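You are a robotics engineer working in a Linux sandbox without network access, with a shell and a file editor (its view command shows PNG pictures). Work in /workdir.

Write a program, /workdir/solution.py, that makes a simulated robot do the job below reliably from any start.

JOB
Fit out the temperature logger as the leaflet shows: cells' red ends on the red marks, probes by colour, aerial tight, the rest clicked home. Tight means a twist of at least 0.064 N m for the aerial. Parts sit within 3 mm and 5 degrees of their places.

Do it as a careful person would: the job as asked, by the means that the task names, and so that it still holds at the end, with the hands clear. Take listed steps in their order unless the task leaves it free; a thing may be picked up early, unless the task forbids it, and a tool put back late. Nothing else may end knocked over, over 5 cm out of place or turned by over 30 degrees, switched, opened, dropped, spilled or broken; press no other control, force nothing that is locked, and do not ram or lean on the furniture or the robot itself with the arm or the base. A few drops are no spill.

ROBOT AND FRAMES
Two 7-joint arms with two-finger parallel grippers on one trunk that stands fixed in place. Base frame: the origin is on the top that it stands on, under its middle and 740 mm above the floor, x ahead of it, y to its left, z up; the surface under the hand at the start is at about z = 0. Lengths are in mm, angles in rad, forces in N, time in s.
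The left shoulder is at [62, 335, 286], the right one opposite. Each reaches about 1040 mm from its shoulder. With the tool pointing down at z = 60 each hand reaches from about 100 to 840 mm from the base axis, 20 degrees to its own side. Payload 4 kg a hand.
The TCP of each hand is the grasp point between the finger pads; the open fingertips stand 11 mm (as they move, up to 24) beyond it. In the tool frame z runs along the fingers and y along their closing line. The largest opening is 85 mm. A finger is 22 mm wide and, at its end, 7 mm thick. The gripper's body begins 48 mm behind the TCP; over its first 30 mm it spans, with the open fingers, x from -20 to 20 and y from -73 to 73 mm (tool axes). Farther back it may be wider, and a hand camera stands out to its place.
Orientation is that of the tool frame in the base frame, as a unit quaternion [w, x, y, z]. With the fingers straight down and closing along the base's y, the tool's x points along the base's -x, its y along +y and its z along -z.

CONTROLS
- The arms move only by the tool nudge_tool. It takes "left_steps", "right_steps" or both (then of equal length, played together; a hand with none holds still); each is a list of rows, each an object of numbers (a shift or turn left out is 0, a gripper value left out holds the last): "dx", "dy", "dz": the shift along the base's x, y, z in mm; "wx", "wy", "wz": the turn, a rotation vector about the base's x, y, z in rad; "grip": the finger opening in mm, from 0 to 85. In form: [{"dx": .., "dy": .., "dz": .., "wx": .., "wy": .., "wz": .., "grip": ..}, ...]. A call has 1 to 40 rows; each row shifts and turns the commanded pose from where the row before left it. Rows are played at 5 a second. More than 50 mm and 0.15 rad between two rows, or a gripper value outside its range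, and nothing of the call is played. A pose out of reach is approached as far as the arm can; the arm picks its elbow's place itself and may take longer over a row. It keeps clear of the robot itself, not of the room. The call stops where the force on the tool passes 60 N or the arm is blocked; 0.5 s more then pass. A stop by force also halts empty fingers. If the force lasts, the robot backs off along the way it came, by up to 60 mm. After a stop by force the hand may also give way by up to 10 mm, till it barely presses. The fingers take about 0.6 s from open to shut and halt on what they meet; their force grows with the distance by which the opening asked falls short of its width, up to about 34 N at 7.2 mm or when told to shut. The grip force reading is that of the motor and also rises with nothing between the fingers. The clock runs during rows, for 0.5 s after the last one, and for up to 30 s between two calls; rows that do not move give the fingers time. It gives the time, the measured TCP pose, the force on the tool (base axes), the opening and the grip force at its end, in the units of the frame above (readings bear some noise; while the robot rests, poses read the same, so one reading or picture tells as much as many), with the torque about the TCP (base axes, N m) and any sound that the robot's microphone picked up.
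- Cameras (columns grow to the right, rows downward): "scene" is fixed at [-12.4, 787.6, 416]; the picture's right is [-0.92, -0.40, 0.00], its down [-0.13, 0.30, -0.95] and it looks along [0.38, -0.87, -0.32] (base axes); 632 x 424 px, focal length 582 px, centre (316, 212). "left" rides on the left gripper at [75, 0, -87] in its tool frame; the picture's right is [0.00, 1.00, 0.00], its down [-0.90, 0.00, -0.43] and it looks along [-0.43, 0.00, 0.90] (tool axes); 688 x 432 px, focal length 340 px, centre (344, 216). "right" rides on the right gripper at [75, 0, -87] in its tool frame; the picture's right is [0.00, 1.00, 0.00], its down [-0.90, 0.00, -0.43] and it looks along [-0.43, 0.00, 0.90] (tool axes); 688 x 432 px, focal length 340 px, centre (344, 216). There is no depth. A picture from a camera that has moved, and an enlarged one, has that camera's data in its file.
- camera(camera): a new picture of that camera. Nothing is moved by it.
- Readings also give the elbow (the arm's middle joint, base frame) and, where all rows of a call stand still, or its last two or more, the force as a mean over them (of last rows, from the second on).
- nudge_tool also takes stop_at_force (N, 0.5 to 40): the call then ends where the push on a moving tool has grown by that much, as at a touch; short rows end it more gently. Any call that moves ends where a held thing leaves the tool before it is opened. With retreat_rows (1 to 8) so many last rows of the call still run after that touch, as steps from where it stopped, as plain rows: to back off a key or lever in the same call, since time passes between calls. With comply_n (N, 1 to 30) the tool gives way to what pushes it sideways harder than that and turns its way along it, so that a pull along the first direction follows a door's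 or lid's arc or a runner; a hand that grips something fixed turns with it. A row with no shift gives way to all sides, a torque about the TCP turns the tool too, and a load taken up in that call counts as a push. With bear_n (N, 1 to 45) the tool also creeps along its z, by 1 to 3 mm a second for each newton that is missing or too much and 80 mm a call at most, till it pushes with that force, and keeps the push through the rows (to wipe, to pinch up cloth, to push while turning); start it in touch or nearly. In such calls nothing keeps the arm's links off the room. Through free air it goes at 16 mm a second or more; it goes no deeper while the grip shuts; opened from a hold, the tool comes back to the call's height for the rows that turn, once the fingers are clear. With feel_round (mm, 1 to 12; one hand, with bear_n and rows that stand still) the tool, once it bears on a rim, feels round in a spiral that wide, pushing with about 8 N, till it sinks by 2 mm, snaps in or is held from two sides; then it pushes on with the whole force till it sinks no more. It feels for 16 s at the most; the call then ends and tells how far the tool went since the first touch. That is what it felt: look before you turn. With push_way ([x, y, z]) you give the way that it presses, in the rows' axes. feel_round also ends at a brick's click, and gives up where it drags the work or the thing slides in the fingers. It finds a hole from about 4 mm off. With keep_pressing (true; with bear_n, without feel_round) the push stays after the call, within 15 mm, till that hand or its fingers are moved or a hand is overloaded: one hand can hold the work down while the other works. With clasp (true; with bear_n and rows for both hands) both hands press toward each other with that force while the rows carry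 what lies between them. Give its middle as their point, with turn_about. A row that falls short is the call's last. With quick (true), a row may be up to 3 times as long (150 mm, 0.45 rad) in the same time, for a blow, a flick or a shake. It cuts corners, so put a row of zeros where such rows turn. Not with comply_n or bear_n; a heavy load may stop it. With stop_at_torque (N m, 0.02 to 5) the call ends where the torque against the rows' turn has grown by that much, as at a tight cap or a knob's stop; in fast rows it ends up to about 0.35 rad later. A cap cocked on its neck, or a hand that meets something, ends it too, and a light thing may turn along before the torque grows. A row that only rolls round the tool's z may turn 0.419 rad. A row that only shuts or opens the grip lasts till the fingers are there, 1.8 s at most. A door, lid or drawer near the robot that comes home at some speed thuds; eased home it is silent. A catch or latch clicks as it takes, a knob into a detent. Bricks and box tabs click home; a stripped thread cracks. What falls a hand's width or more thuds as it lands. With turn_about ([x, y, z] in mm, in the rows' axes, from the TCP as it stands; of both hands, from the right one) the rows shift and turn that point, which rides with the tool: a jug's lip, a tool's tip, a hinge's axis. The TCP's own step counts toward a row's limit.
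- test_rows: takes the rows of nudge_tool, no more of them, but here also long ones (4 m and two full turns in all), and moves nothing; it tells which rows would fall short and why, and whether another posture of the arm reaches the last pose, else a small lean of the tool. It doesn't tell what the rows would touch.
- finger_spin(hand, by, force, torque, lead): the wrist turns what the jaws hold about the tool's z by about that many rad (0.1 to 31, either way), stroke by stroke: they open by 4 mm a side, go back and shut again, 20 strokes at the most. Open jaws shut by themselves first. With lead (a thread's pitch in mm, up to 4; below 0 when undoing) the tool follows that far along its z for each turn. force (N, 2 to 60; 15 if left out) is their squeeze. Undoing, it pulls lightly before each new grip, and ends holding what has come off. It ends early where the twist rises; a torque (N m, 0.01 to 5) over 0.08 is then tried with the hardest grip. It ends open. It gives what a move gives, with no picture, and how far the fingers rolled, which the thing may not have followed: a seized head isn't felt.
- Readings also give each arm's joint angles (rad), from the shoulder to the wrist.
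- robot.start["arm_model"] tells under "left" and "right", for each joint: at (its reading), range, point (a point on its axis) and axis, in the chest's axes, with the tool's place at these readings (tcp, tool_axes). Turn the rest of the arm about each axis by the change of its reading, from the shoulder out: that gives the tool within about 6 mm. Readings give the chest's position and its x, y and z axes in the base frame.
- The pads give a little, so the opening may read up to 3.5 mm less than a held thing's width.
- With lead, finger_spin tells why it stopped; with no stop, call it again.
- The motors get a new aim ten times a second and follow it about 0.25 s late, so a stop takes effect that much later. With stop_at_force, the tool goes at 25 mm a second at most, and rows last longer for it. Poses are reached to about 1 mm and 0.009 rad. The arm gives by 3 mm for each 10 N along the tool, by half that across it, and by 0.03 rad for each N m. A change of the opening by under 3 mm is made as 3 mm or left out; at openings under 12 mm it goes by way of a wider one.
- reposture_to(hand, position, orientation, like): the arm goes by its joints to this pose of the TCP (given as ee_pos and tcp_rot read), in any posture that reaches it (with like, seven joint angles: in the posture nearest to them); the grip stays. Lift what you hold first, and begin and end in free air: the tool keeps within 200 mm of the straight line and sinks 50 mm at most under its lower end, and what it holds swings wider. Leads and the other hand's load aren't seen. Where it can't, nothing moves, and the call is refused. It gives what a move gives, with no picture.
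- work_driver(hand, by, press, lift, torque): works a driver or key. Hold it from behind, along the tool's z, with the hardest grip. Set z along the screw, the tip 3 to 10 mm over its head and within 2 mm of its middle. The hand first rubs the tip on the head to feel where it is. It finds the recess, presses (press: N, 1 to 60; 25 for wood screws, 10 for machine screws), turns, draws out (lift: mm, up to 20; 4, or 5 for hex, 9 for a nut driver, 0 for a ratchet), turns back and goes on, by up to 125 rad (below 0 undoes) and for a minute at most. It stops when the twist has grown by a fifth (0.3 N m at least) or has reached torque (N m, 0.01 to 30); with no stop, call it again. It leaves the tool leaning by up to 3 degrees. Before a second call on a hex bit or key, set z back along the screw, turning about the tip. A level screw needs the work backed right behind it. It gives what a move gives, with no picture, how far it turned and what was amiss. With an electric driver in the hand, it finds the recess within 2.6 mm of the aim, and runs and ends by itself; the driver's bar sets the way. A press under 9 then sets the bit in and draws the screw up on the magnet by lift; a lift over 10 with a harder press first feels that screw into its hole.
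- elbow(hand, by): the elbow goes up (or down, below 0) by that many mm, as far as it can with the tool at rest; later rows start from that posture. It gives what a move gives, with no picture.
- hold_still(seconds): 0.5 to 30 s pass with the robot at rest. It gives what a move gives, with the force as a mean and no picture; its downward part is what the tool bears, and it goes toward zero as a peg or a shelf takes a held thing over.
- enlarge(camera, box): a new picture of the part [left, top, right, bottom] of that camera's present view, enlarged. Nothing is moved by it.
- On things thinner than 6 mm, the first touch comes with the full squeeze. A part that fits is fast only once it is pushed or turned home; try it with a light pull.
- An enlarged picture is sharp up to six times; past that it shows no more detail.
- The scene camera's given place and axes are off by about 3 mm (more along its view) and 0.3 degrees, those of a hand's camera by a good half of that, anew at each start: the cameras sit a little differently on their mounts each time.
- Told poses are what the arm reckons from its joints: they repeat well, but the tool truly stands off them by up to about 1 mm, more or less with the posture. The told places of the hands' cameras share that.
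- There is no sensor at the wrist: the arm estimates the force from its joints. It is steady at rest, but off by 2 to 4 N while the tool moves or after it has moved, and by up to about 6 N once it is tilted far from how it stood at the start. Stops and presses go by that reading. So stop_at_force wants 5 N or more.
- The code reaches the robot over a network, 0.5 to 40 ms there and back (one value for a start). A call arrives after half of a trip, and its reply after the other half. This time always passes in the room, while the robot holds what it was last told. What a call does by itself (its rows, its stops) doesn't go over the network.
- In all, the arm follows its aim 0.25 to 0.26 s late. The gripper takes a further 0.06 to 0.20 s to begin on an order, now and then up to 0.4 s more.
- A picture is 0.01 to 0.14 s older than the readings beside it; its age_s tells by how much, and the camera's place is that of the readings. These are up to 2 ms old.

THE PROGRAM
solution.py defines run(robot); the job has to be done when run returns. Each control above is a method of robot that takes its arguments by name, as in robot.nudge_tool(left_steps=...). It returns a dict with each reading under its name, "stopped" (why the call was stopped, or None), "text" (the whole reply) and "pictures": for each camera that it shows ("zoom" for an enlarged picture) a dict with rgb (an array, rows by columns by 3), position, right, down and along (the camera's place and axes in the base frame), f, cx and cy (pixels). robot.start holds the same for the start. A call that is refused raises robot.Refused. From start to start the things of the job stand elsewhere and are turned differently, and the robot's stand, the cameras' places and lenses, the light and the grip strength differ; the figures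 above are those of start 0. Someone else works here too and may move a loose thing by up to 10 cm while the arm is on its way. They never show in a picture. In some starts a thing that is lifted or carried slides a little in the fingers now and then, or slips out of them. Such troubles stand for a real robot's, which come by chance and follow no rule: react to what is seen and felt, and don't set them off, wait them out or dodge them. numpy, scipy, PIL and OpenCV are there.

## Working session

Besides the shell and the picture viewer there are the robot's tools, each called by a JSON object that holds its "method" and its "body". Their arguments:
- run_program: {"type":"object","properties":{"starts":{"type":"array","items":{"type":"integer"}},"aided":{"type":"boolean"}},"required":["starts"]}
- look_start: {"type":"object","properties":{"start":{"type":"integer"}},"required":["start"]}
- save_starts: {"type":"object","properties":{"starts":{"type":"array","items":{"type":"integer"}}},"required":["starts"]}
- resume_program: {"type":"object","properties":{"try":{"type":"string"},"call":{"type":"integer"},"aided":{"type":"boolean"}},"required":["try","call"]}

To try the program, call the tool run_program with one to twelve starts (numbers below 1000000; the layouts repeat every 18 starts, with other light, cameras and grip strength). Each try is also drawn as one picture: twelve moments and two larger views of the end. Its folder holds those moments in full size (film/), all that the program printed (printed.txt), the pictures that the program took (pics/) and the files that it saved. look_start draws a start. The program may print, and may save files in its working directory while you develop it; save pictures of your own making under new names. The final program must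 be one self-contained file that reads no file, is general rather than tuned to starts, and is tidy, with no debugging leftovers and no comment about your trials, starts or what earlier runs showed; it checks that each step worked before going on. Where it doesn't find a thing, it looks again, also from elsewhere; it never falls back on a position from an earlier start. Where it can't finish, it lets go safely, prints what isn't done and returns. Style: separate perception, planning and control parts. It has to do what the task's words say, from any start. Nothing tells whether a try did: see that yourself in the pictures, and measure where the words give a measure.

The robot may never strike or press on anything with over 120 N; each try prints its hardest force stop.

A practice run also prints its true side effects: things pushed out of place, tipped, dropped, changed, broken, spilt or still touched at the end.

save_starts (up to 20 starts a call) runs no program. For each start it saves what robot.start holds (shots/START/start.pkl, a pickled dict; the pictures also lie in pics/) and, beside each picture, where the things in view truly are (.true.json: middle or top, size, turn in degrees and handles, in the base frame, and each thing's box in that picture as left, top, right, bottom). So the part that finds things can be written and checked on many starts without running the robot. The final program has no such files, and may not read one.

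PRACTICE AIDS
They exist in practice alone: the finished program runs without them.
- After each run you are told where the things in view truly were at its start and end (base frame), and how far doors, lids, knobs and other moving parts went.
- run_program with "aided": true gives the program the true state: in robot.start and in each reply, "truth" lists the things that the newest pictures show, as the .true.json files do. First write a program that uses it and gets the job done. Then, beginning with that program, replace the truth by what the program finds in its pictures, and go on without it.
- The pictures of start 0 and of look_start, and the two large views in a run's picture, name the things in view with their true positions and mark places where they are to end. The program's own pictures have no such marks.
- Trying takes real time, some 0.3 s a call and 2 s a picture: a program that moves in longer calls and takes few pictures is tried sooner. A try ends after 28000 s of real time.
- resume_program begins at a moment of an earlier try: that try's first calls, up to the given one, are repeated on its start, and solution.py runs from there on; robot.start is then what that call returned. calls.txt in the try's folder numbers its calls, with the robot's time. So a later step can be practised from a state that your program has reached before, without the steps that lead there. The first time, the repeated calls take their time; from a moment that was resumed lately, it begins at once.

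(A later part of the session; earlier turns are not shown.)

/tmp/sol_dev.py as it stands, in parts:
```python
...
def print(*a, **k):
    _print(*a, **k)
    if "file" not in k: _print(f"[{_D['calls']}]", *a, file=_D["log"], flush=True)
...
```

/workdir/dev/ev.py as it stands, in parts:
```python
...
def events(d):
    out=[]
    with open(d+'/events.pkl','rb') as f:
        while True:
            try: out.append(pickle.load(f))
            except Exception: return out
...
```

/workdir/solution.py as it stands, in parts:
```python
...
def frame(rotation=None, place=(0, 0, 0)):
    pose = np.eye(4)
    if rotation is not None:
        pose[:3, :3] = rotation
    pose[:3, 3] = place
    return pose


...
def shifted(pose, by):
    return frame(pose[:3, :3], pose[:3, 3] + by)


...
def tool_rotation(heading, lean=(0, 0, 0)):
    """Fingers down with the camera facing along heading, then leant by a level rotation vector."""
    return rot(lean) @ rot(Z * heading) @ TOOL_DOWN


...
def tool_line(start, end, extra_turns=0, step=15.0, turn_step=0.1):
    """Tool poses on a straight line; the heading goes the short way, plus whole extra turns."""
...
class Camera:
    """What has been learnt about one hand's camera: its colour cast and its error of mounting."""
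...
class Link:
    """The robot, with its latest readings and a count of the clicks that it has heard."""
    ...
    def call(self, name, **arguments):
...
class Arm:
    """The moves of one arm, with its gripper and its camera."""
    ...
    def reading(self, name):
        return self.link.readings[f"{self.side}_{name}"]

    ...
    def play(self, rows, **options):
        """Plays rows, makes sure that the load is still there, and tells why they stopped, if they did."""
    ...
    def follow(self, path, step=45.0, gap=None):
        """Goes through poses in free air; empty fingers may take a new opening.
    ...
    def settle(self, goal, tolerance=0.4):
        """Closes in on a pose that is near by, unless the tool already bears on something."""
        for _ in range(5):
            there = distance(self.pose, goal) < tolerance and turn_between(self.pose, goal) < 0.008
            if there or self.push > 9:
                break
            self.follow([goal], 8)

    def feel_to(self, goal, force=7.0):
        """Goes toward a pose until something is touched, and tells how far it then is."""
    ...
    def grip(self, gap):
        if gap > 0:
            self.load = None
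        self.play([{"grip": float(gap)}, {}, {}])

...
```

```bash
cd /workdir && python dev/sheet.py view/u4.png 20417:302,64,96 73002:304,76,-72 151515:300,4,162 248861:322,121,141 333001:173,111,69 407790:352,6,-100 512348:288,-28,-137 600613:336,-35,58 718280:337,96,-158 804455:271,109,22 911119:191,-31,18 987654:304,76,-72 && python -c "
import cv2,numpy as np
a=cv2.imread('view/u4.png'); T=[np.hstack([a[323*k:323*k+323,:425],a[323*k:323*k+323,940:]]) for k in range(12)]
cv2.imwrite('view/u4b.png',cv2.resize(np.vstack([np.hstack(T[2*r:2*r+2]) for r in range(6)]),None,fx=0.8,fy=0.8,interpolation=cv2.INTER_AREA))"; grep -c finger_spin runs/039*/calls.txt | tr '\n' ' '; grep -h -o "memory stick[^;]*" runs/03[12]*/log.txt | head -3; python - <<'E'
import pickle,glob,collections
c=collections.Counter()
exec(open('/workdir/dev/ev.py').read())
for d in sorted(glob.glob('/workdir/runs/03[12]_start*')):
    try: ev=events(d)
    except Exception as x: continue
    ev=list(ev)
    t=[e['truth'].get('memory stick') for e in ev[-6:] if e.get('truth',{}).get('memory stick')]
    if t: print(d[-12:],t[-1][0])
E
```

```text
runs/039_start151515/calls.txt:3 runs/039_start20417/calls.txt:3 runs/039_start248861/calls.txt:3 runs/039_start333001/calls.txt:4 runs/039_start407790/calls.txt:3 runs/039_start512348/calls.txt:3 runs/039_start600613/calls.txt:3 runs/039_start718280/calls.txt:3 runs/039_start73002/calls.txt:3 runs/039_start804455/calls.txt:3 runs/039_start911119/calls.txt:3 runs/039_start987654/calls.txt:3 memory stick [389.2 -55.7   9.5] tilt79 0.61 True <6v> ERR[ 0.2 -0.7  0.5] #8
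memory stick [389.5 -57.7   9.3] tilt75 0.57 True <2v> ERR[ 0.5 -2.7  0.3] #17
memory stick [389.1 -55.6   9.4] tilt72 0.65 True <3v> ERR[ 0.1 -0.6  0.4] #21
031_start119 {'name': 'memory stick', 'centre': [301.0, 143.0, 48.0], 'size': [19.0, 12.0, 45.0], 'yaw': 141.0, 'tilt': 0, 'foot_top_z': [25.0, 70.0]}
031_start120 {'name': 'memory stick', 'centre': [310.0, 46.0, 48.0], 'size': [19.0, 12.0, 45.0], 'yaw': 108.0, 'tilt': 0, 'foot_top_z': [25.0, 70.0]}
031_start121 {'name': 'memory stick', 'centre': [221.0, -25.0, 48.0], 'size': [19.0, 12.0, 45.0], 'yaw': -165.0, 'tilt': 0, 'foot_top_z': [25.0, 70.0]}
031_start122 {'name': 'memory stick', 'centre': [265.0, -46.0, 48.0], 'size': [19.0, 12.0, 45.0], 'yaw': -138.0, 'tilt': 0, 'foot_top_z': [25.0, 70.0]}
031_start123 {'name': 'memory stick', 'centre': [283.0, -295.0, 16.0], 'size': [19.0, 12.0, 45.0], 'yaw': -78.0, 'tilt': 90, 'foot_top_z': [10.0, 22.0]}
031_start124 {'name': 'memory stick', 'centre': [287.0, 38.0, 48.0], 'size': [19.0, 12.0, 45.0], 'yaw': 102.0, 'tilt': 0, 'foot_top_z': [25.0, 70.0]}
032_start123 {'name': 'memory stick', 'centre': [225.0, 41.0, 48.0], 'size': [19.0, 12.0, 45.0], 'yaw': 149.0, 'tilt': 0, 'foot_top_z': [25.0, 70.0]}
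032_start125 {'name': 'memory stick', 'centre': [300.0, 118.0, 48.0], 'size': [19.0, 12.0, 45.0], 'yaw': 22.0, 'tilt': 0, 'foot_top_z': [25.0, 70.0]}
032_start126 {'name': 'memory stick', 'centre': [344.0, -23.0, 48.0], 'size': [19.0, 12.0, 45.0], 'yaw': -100.0, 'tilt': 0, 'foot_top_z': [25.0, 70.0]}
032_start127 {'name': 'memory stick', 'centre': [186.0, 138.0, 48.0], 'size': [19.0, 12.0, 45.0], 'yaw': 69.0, 'tilt': 0, 'foot_top_z': [25.0, 70.0]}
032_start128 {'name': 'memory stick', 'centre': [185.0, 92.0, 48.0], 'size': [19.0, 12.0, 45.0], 'yaw': -155.0, 'tilt': 0, 'foot_top_z': [25.0, 70.0]}
032_start129 {'name': 'memory stick', 'centre': [276.0, 42.0, 48.0], 'size': [19.0, 12.0, 45.0], 'yaw': 100.0, 'tilt': 0, 'foot_top_z': [25.0, 70.0]}
```

View /workdir/view/u4b.png

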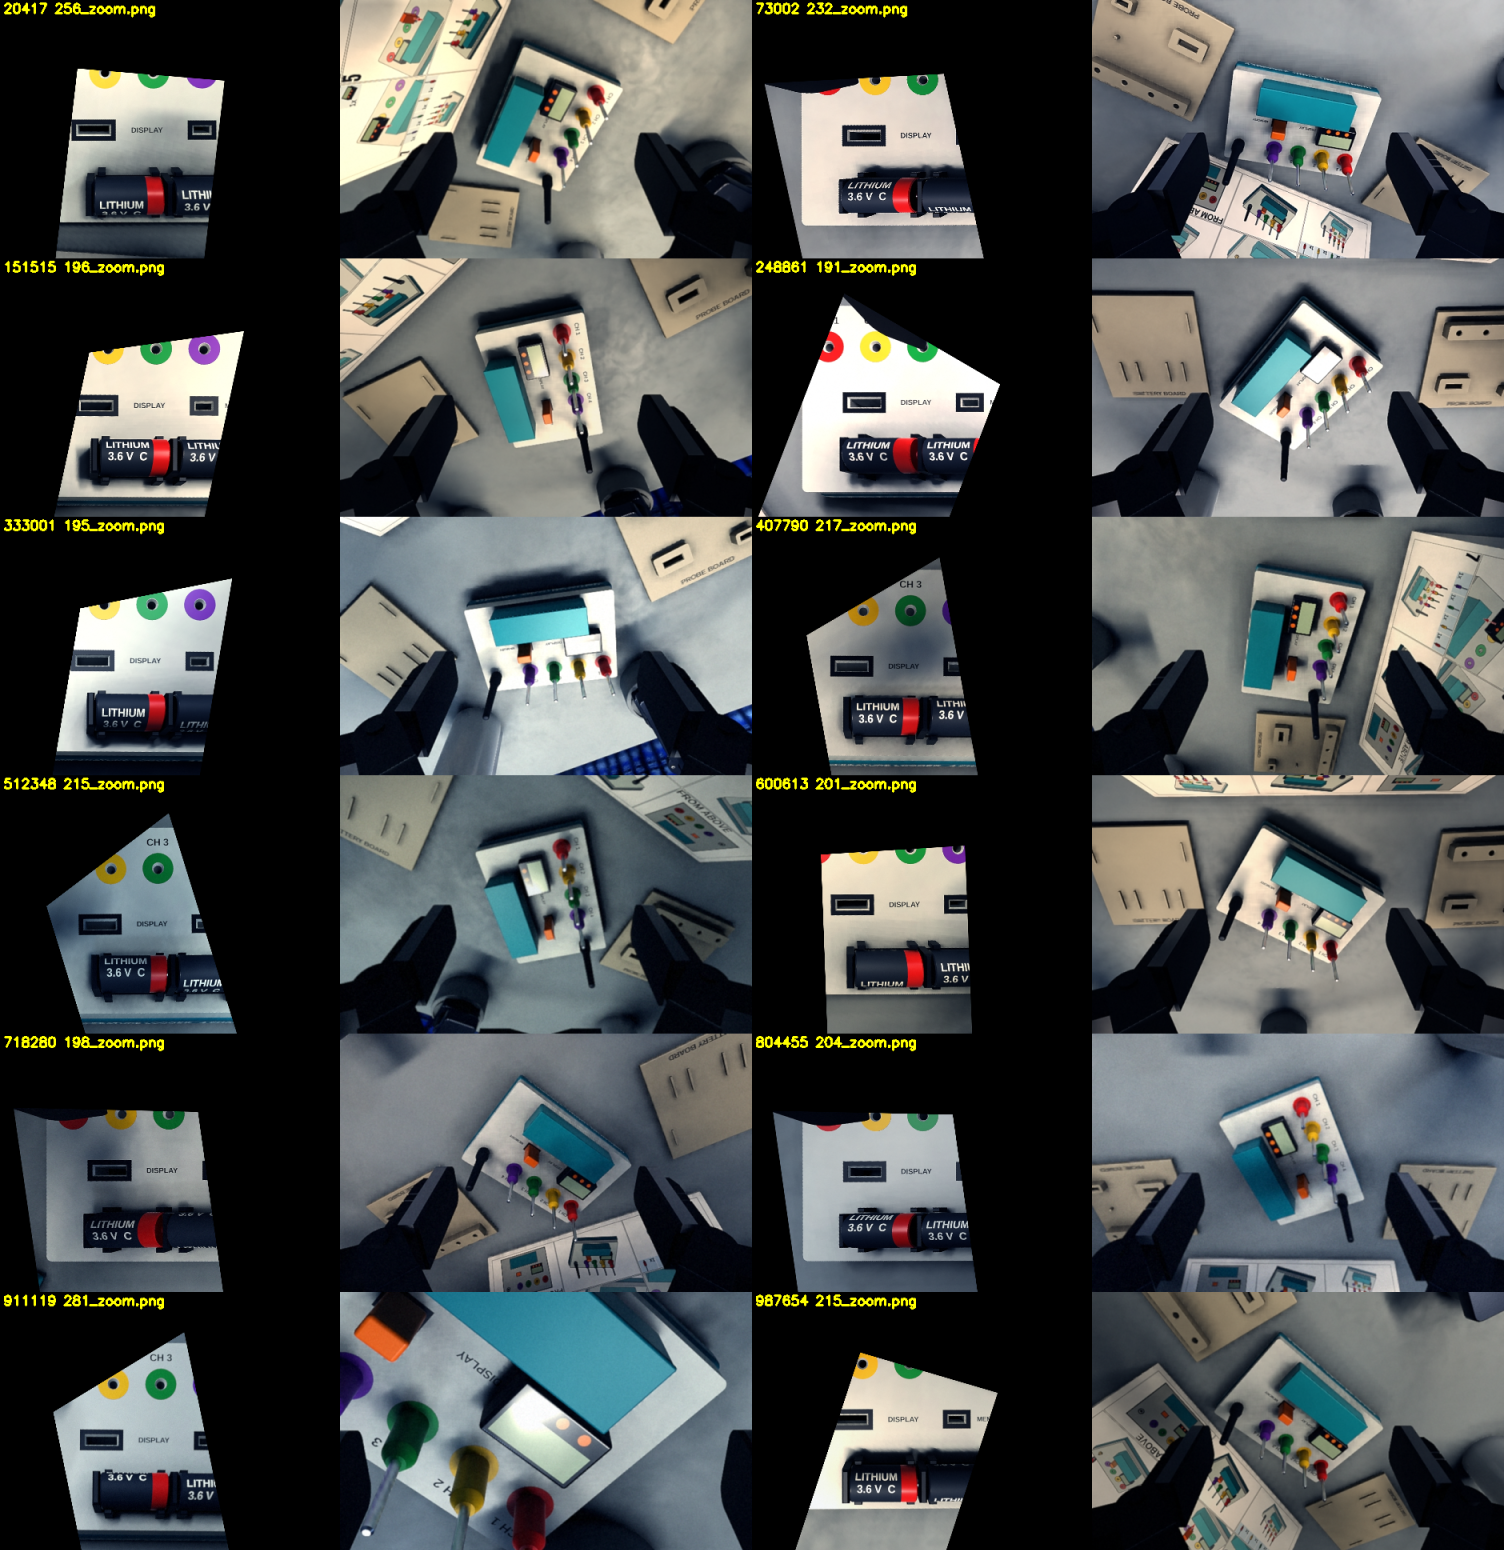

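```bash
cd /workdir && tail -1 runs/039_start512348/calls.txt; awk '{d=$2-p; p=$2; if ($1>=285 && $1<=380) printf "%s:%s(%.1f) ", $1, substr($4,1,3), d}' runs/039_start512348/calls.txt; echo; cat dev/log.py | head -70
```

```text
603 983.6 s reposture_to
285:enl(0.0) 286:tes(0.0) 287:nud(2.0) 288:enl(0.0) 289:tes(0.7) 290:nud(8.3) 291:nud(1.1) 292:tes(0.4) 293:nud(3.5) 294:nud(1.1) 295:enl(0.1) 296:tes(0.0) 297:nud(1.1) 298:nud(1.9) 299:nud(1.2) 300:enl(0.0) 301:tes(0.0) 302:nud(1.9) 303:enl(0.1) 304:tes(10.9) 305:nud(3.3) 306:enl(0.0) 307:nud(1.2) 308:nud(3.1) 309:nud(0.9) 310:nud(1.9) 311:nud(1.7) 312:tes(0.1) 313:nud(1.5) 314:nud(5.7) 315:nud(1.5) 316:nud(1.1) 317:nud(2.6) 318:nud(1.3) 319:tes(0.4) 320:nud(1.4) 321:nud(1.9) 322:enl(0.0) 323:tes(0.1) 324:nud(1.9) 325:enl(0.0) 326:tes(0.0) 327:nud(2.0) 328:enl(0.0) 329:tes(6.2) 330:nud(5.0) 331:nud(1.5) 332:enl(0.0) 333:tes(0.1) 334:nud(1.3) 335:nud(3.1) 336:nud(1.1) 337:nud(1.5) 338:nud(1.7) 339:tes(0.1) 340:nud(1.9) 341:nud(8.1) 342:nud(1.9) 343:cam(0.1) 344:enl(0.0) 345:nud(1.6) 346:nud(1.1) 347:nud(1.1) 348:nud(1.3) 349:nud(1.1) 350:nud(6.7) 351:nud(1.1) 352:nud(1.8) 353:tes(0.2) 354:nud(1.3) 355:nud(2.3) 356:enl(0.0) 357:tes(0.1) 358:nud(1.9) 359:enl(0.0) 360:tes(0.1) 361:nud(1.9) 362:enl(0.0) 363:tes(0.9) 364:nud(2.0) 365:enl(0.0) 366:tes(0.0) 367:nud(1.9) 368:enl(0.1) 369:tes(0.0) 370:nud(1.9) 371:enl(0.0) 372:tes(2.9) 373:nud(3.7) 374:enl(0.0) 375:nud(1.2) 376:nud(1.1) 377:nud(1.1) 378:nud(6.1) 379:nud(1.0) 380:nud(1.3) 

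# ---- development logging (not in the final build)
import pickle, time as _time
np.set_printoptions(precision=1, suppress=True, linewidth=200)
_D = dict(n=0, t=0, truth={}, calls=0, log=open("log.txt", "w"), saves=0)
def _f(v):
    if isinstance(v, Thing): return v.name
    if isinstance(v, Move):
        l = lambda T: round(math.degrees(angle_between(-Z, T[:3, 2])))
        return f"{v.side} w{v.width} cost {v.cost:.2f} ({v.pick.cost:.2f},{v.put.cost:.2f}) lean {l(v.pick.tool)},{l(v.put.tool)} gaps {v.pick.gap},{v.put.gap} to {v.goal[:3,3]}"
    if isinstance(v, np.ndarray) and v.shape == (4, 4): return f"{v[:3,3]}r{np.degrees(rotvec(v))}"
    if isinstance(v, (float, np.floating)): return f"{v:.2f}"
    if isinstance(v, list) and v and isinstance(v[0], View): return f"<{len(v)}v>"
    return str(v)[:260]
def _save(tag, thing, pose, views):
    _D["saves"] += 1
    ims = []
    for v in views[:3]:
        im = (255 * (v.rgb / 255.) ** 0.7).astype(np.uint8)
        if pose is not None:
            o = Outline(thing.kind, pose, v, [])
            for uv in v.project(o.points): cv2.circle(im, tuple((uv * 16).round().astype(int)), 14, (0, 255, 0), -1, cv2.LINE_AA, 4)
        ims.append(im)
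    cv2.imwrite(f"o{_D['saves']:03d}_{tag}_{thing.name.replace(' ', '_')}.jpg", np.hstack(ims)[..., ::-1])
    return _D["saves"]
_NAMES = {"first cell": "lithium cell", "second cell": "lithium cell", "cover": "battery cover", "display": "display module", "case": "logger case", "leaflet": "logger leaflet"}
def _err(thing, pose):
    c = _D["truth"].get(_NAMES.get(thing.name, thing.name))
    if not c or pose is None: return ""
    m = carry(pose, thing.kind.centre) if thing.kind.level is None else pose[:3, 3]
    t = min(c, key=lambda t: np.linalg.norm(m - t["centre"]))
    return f"ERR{m - t['centre']}" if thing.kind.level is None else f"ERR{(m - t['centre'])[:2]}"
def note(tag, *v):
    extra = ""
    if tag in ("find", "track", "calibrate"):
        extra = _err(v[0], v[1]); extra += f" #{_save(tag, v[0], v[1], v[-1])}"
        v = (v[0], None if v[1] is None else carry(v[1], v[0].kind.centre), None if v[1] is None else f"tilt{math.degrees(angle_between(Z, v[1][:3,2])):.0f}", *v[2:])
    if tag == "in hand":
        held, tool, firm, slid, took, views = v; k = held.kind; was = inverse(tool) @ held.pose
        def d(sg):
            a = inverse(tool) @ sg.pose
            return f"{carry(a, k.centre) - carry(was, k.centre)} ry{np.degrees(rotvec(a @ inverse(was)))[1]:.1f} {sg.support:.2f} {_err(held, sg.pose)}"
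        best = slid if took else firm
        extra = f"#{_save('hand', held, best.pose, views)}"
        v = (held, "firm", d(firm), "slid", d(slid), "SLID" if took else "")
    line = f"[{_D['calls']} {_D['t']:.0f}s] {tag} " + " ".join(map(_f, v)) + " " + extra
    print(line, file=_D["log"], flush=True)
    if tag in ("short", "no way"): print(line[:200])
def heard(name, arguments, reply):
    _D["calls"] += 1; _D["t"] = reply.get("time_s", _D["t"])
    if "pictures" in reply and name in ("camera", "enlarge"):
        seen = {}
        for t in reply.get("truth", []): seen.setdefault(t["name"], []).append(t)
        _D["truth"].update(seen)
    if name == "test_rows":
        if "short" in reply["text"]: note("test_rows", reply["text"])
    elif reply.get("heard") or (reply.get("stopped") and "stop_at_force" not in arguments) or "feel_round" in arguments:
        note("reply", name, reply.get("heard"), reply.get("stopped"), {k: v for k, v in reply.items() if not k.startswith(("left_", "right_", "left j", "right j", "chest", "truth", "pictures", "text", "time_s", "stopped", "heard", "stops so"))})
_print = print
def print(*a, **k):
    _print(*a, **k)
    if "file" not in k: _print(f"[{_D['calls']}]", *a, file=_D["log"], flush=True)
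_trace = open("trace.txt", "w"); _events = open("events.pkl", "wb")
_heard = heard
def heard(name, arguments, reply):
    _heard(name, arguments, reply)
    side = next((s for s in ("left", "right") if f"{s}_steps" in arguments), arguments.get("hand") or arguments.get("camera"))
    rows = arguments.get(f"{side}_steps", [])
    tot = np.array([[r.get(k, 0) for k in ("dx", "dy", "dz")] for r in rows]).sum(0) if rows else ""
    grip = [r["grip"] for r in rows if "grip" in r]
```

```bash
cd /workdir && cp final_v1.py solution.py && cat >> solution.py <<'E'


def run(robot):
    link = Link(robot)
    side = min(("left", "right"), key=lambda s: abs(link.readings[s + "_ee_pos"][1] + 520))
    arm = Arm.__new__(Arm); arm.link, arm.side, arm.load, arm.camera = link, side, None, Camera()
    arm.planner = type("P", (), {"shunned": []})()
    def truth(tag):
        r = link.call("camera", camera=side)
        print(tag, [(t["centre"], t.get("foot_top_z"), t.get("tilt")) for t in r["truth"] if t["name"] == "memory stick"],
              arm.reading("ee_pos"), arm.reading("contact_force"), arm.gap)
    top = frame(tool_rotation(math.radians(44 + 90)), (265, -47, 250))
    arm.follow(tool_line(arm.pose, top), 30, 34)
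    truth("over")
    arm.follow([shifted(top, -Z * 150)], 20); arm.settle(shifted(top, -Z * 150))
    print(arm.feel_to(shifted(top, -Z * 176)))
    arm.grip(0); truth("gripped")
    for _ in range(4):
        arm.play([{"dz": 0.6}, {}, {}, {}]); truth("pulled")
        if arm.push < -7: break
    arm.grip(34); arm.follow([top], 20); truth("after")
E
```

```text
(no output)
```

{"method": "resume_program", "body": {"try": "039_start512348", "call": 603, "aided": true}}

```text
start 512348: the program ran to its end; ended at 1014 s after 22 calls; force stops 0; side effects: none; picture: runs/040_start512348/film.png
truly, at the start (base frame, mm): logger case middle [289.0, -28.0, 29.0], turned -136.0 degrees; lithium cell middle [277.0, 285.0, 23.0], turned -2.0 degrees; lithium cell middle [255.0, 124.0, 13.0], turned 149.0 degrees; battery cover middle [401.0, 225.0, 22.0], turned -95.0 degrees; display module middle [222.0, -238.0, 22.0], turned 128.0 degrees; memory stick middle [407.0, -321.0, 10.0], turned -87.0 degrees; aerial middle [309.0, -312.0, 53.0], turned -85.0 degrees; red probe middle [357.0, -238.0, 55.0], turned -85.0 degrees; yellow probe middle [363.0, -314.0, 55.0], turned -85.0 degrees; green probe middle [354.0, -201.0, 55.0], turned -85.0 degrees; purple probe middle [360.0, -276.0, 55.0], turned -85.0 degrees; logger leaflet middle [565.0, 0.0, 133.0], turned -95.0 degrees; probe board middle [301.0, -262.0, 13.0], turned -85.0 degrees
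truly, at the end (base frame, mm): logger case middle [288.0, -28.0, 29.0], turned -137.0 degrees; battery cover middle [255.0, 8.0, 52.0], turned -136.0 degrees; display module middle [326.0, 12.0, 40.0], turned -137.0 degrees; memory stick middle [265.0, -46.0, 49.0], turned 44.0 degrees; aerial middle [256.0, -116.0, 82.0], turned -77.0 degrees; red probe middle [378.0, -1.0, 65.0], turned -21.0 degrees; yellow probe middle [351.0, -27.0, 65.0], turned -48.0 degrees; green probe middle [323.0, -53.0, 65.0], turned -110.0 degrees; purple probe middle [296.0, -79.0, 65.0], turned -88.0 degrees; probe board middle [301.0, -262.0, 13.0], turned -85.0 degrees; logger leaflet middle [565.0, 0.0, 133.0], turned -95.0 degrees; battery board middle [310.0, 249.0, 7.0], turned -92.0 degrees
over [([265.0, -47.0, 49.0], [26.0, 71.0], 1)] [264.0, -48.1, 251.0] [0.8, -1.7, 0.8] 34.4
1.1832159566199207
gripped [([265.0, -46.0, 49.0], [26.0, 71.0], 1)] [265.8, -46.9, 73.7] [1.5, -3.0, 1.7] 19.2
pulled [([265.0, -46.0, 49.0], [26.0, 71.0], 1)] [265.7, -47.0, 73.7] [2.0, -2.7, 0.9] 19.2
pulled [([265.0, -46.0, 49.0], [26.0, 71.0], 1)] [265.7, -47.0, 73.7] [2.3, -2.3, -2.4] 19.2
pulled [([265.0, -46.0, 49.0], [26.0, 71.0], 1)] [265.7, -47.0, 73.7] [2.1, -2.4, -2.3] 19.2
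pulled [([265.0, -46.0, 49.0], [26.0, 71.0], 1)] [265.7, -47.1, 73.7] [2.5, -1.9, -5.5] 19.2
after [([265.0, -46.0, 49.0], [26.0, 71.0], 1)] [264.7, -47.2, 251.7] [0.8, -0.4, -1.1] 34.0
```

```bash
cd /workdir && cp final_v1.py solution.py; awk '{d=$2-p; p=$2; if ($1>=135 && $1<=235) printf "%s:%s(%.1f) ", $1, substr($4,1,3), d}' runs/039_start20417/calls.txt; echo; echo; awk '{d=$2-p; p=$2; if ($1>=290 && $1<=440) printf "%s:%s(%.1f) ", $1, substr($4,1,3), d}' runs/039_start151515/calls.txt
```

```text
135:tes(0.0) 136:nud(1.9) 137:enl(0.0) 138:tes(2.7) 139:nud(3.9) 140:nud(1.1) 141:enl(0.0) 142:nud(1.9) 143:nud(1.1) 144:nud(1.1) 145:tes(0.3) 146:nud(1.1) 147:nud(4.5) 148:enl(0.0) 149:tes(0.0) 150:nud(2.1) 151:enl(0.0) 152:tes(0.1) 153:nud(1.9) 154:enl(0.0) 155:tes(2.1) 156:nud(2.7) 157:nud(1.1) 158:enl(0.0) 159:nud(1.1) 160:nud(1.1) 161:nud(3.0) 162:nud(1.1) 163:nud(1.5) 164:tes(0.1) 165:nud(5.9) 166:enl(0.0) 167:tes(0.0) 168:nud(1.9) 169:enl(0.0) 170:tes(0.0) 171:nud(2.0) 172:enl(0.0) 173:tes(1.7) 174:nud(6.5) 175:nud(1.1) 176:enl(0.0) 177:nud(1.1) 178:nud(1.3) 179:nud(1.2) 180:nud(1.1) 181:tes(0.2) 182:nud(1.1) 183:nud(2.5) 184:enl(0.0) 185:tes(0.0) 186:nud(1.9) 187:enl(0.0) 188:tes(0.0) 189:nud(1.9) 190:enl(0.0) 191:tes(3.5) 192:nud(5.5) 193:nud(1.1) 194:enl(0.0) 195:tes(0.1) 196:nud(1.1) 197:nud(3.1) 198:nud(0.9) 199:nud(1.5) 200:nud(1.7) 201:tes(0.0) 202:nud(1.5) 203:nud(3.5) 204:nud(1.3) 205:cam(0.0) 206:enl(0.1) 207:nud(1.5) 208:nud(1.1) 209:nud(1.1) 210:nud(1.1) 211:nud(1.1) 212:nud(1.1) 213:nud(1.2) 214:nud(1.0) 215:nud(5.8) 216:nud(1.1) 217:nud(1.3) 218:tes(0.2) 219:nud(1.7) 220:nud(1.9) 221:enl(0.0) 222:tes(0.0) 223:nud(1.9) 224:enl(0.0) 225:tes(0.0) 226:nud(1.9) 227:enl(0.0) 228:tes(0.7) 229:nud(2.9) 230:enl(0.0) 231:tes(0.0) 232:nud(2.1) 233:enl(0.0) 234:tes(0.0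) 235:nud(2.1) 

290:nud(1.1) 291:nud(1.9) 292:enl(0.0) 293:tes(0.1) 294:nud(1.9) 295:enl(0.0) 296:tes(0.1) 297:nud(1.9) 298:enl(0.0) 299:tes(0.6) 300:nud(4.9) 301:nud(1.1) 302:tes(0.1) 303:nud(3.9) 304:nud(1.2) 305:enl(0.0) 306:tes(0.0) 307:nud(1.2) 308:nud(1.9) 309:nud(1.1) 310:enl(0.0) 311:tes(0.1) 312:nud(1.9) 313:enl(0.0) 314:tes(6.0) 315:nud(1.2) 316:nud(4.1) 317:tes(0.1) 318:nud(8.3) 319:nud(1.6) 320:enl(0.0) 321:nud(1.1) 322:nud(3.2) 323:nud(0.9) 324:nud(1.5) 325:nud(1.8) 326:tes(0.0) 327:nud(1.8) 328:nud(8.5) 329:nud(2.9) 330:nud(2.0) 331:nud(2.5) 332:nud(1.1) 333:nud(1.3) 334:tes(0.2) 335:nud(1.1) 336:nud(1.9) 337:enl(0.0) 338:tes(0.1) 339:nud(1.9) 340:enl(0.0) 341:tes(0.1) 342:nud(1.9) 343:enl(0.0) 344:tes(3.9) 345:nud(4.9) 346:enl(0.0) 347:tes(0.1) 348:nud(1.4) 349:nud(1.1) 350:nud(1.1) 351:nud(1.1) 352:nud(1.2) 353:nud(1.1) 354:nud(2.9) 355:nud(0.9) 356:nud(1.6) 357:nud(1.7) 358:tes(0.1) 359:nud(1.7) 360:nud(7.7) 361:nud(1.5) 362:cam(0.1) 363:enl(0.0) 364:nud(1.8) 365:nud(1.2) 366:nud(1.1) 367:nud(1.1) 368:nud(1.0) 369:nud(17.1) 370:nud(1.1) 371:nud(2.1) 372:nud(1.2) 373:nud(16.7) 374:nud(1.1) 375:nud(1.7) 376:tes(0.2) 377:nud(1.3) 378:nud(1.1) 379:nud(1.4) 380:cam(0.0) 381:enl(0.0) 382:tes(0.7) 383:nud(1.3) 384:nud(7.8) 385:nud(1.9) 386:nud(2.5) 387:nud(1.4) 388:tes(0.1) 389:nud(1.1) 390:nud(2.8) 391:enl(0.0) 392:tes(0.0) 393:nud(2.0) 394:enl(0.0) 395:tes(0.0) 396:nud(2.0) 397:enl(0.0) 398:tes(5.3) 399:nud(2.5) 400:enl(0.0) 401:tes(0.1) 402:nud(1.3) 403:nud(1.2) 404:nud(3.1) 405:nud(1.1) 406:nud(1.5) 407:nud(1.8) 408:tes(0.0) 409:nud(1.8) 410:nud(7.7) 411:nud(1.5) 412:cam(0.1) 413:enl(0.0) 414:nud(1.5) 415:nud(1.1) 416:nud(1.1) 417:nud(1.2) 418:nud(1.1) 419:nud(1.7) 420:nud(1.1) 421:nud(2.2) 422:nud(1.1) 423:nud(1.7) 424:tes(0.3) 425:nud(1.3) 426:nud(1.1) 427:nud(2.4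) 428:enl(0.0) 429:tes(0.1) 430:nud(1.9) 431:enl(0.0) 432:tes(0.0) 433:nud(2.0) 434:enl(0.0) 435:tes(0.6) 436:nud(6.8) 437:tes(0.4) 438:nud(3.1) 439:enl(0.0) 440:tes(0.1) 
```

```bash
cd /workdir && python - <<'E'
import cv2,numpy as np,glob
def im(d,n):
    p=glob.glob(f'runs/{d}/pics/{n:03d}_*.png')[0]; a=cv2.imread(p); a=(255*(a/255.)**0.7).astype(np.uint8)
    a=cv2.resize(a,(400,251),interpolation=cv2.INTER_AREA); cv2.putText(a,f'{d[9:]} {n}',(4,16),0,0.55,(0,255,255),2); return a
R=[[im('039_start20417',n) for n in r] for r in ((137,141,154,158),(172,176,190,194))]+[[im('039_start151515',n) for n in r] for r in ((346,362,363,380),(381,400,412,413))]
cv2.imwrite('view/u5.png',np.vstack([np.hstack(r) for r in R]))
E
```

```text
Traceback (most recent call last):
  File "<stdin>", line 5, in <module>
  File "<stdin>", line 3, in im
IndexError: list index out of range
```

View /workdir/view/u5.png

```text
The path /workdir/view/u5.png does not exist. Please provide a valid path.
```

```bash
cd /workdir && python - <<'E'
import cv2,numpy as np,glob
def im(d,n):
    ns=[int(l.split()[0]) for l in open(f'runs/{d}/calls.txt') if l.split()[3] in('camera','enlarge')]
    ps=[p for p in sorted(glob.glob(f'runs/{d}/pics/*.png')) if '/000_' not in p]; assert len(ns)==len(ps)
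    a=cv2.imread(ps[ns.index(n)]); a=(255*(a/255.)**0.7).astype(np.uint8)
    a=cv2.resize(a,(400,251),interpolation=cv2.INTER_AREA); cv2.putText(a,f'{d[9:]} {n}',(4,16),0,0.55,(0,255,255),2); return a
R=[[im('039_start20417',n) for n in r] for r in ((137,141,154,158),(172,176,190,194))]+[[im('039_start151515',n) for n in r] for r in ((346,362,363,380),(381,400,412,413))]
cv2.imwrite('view/u5.png',np.vstack([np.hstack(r) for r in R]))
E
```

```text
(no output)
```

View /workdir/view/u5.png

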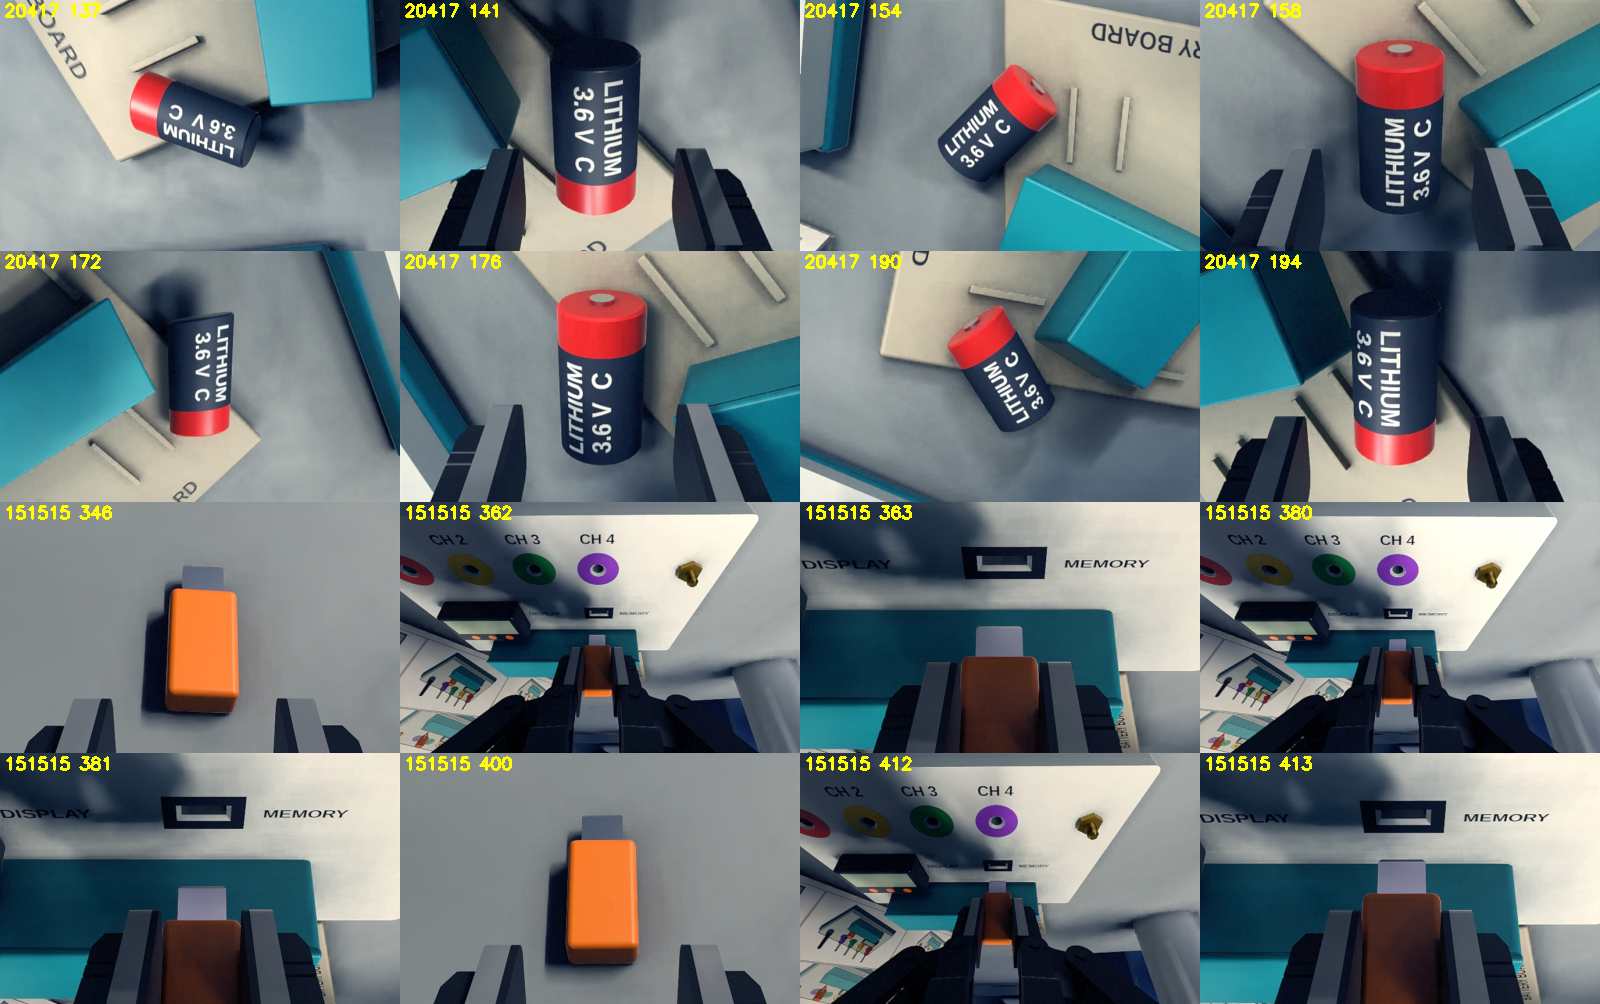

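```bash
cd /workdir && for d in runs/035_* runs/036_* runs/038_* runs/039_*; do cmp -s solution.py $d/solution.py && echo same || echo DIFFERENT $d; done | sort | uniq -c; grep -n -E "open\(|imread|imwrite|pickle|truth|note\(|# DEV" solution.py; tail -4 solution.py; cat runs/03[5689]_*/printed.txt | sed -E 's/the (first |second )?(cell|display|memory stick|[a-z]+ probe)/the PART/' | sort | uniq -c; for p in "slipped out" "has slid" "no longer"; do echo "$p: $(grep -l "$p" runs/03[5689]_*/printed.txt | wc -l) tries"; done
```

```text
     30 same
1362:    def in_the_open(pose, share=1.0):
1372:            first, last = self.in_the_open(start, pull), self.in_the_open(end, pull)
1836:        for goes_first in (self.planner.station(400, 250), self.planner.in_the_open(goal), None):


def run(robot):
    Job(robot).run()
     30 All parts are fitted.
      3 Setback: something is in the way of the fingers at the PART.
      1 Setback: the PART could not be brought into its seat.
      3 Setback: the PART has slid in the fingers.
      6 Setback: the PART is no longer where it was.
      7 Setback: the PART slipped out of the fingers.
slipped out: 4 tries
has slid: 3 tries
no longer: 6 tries
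```

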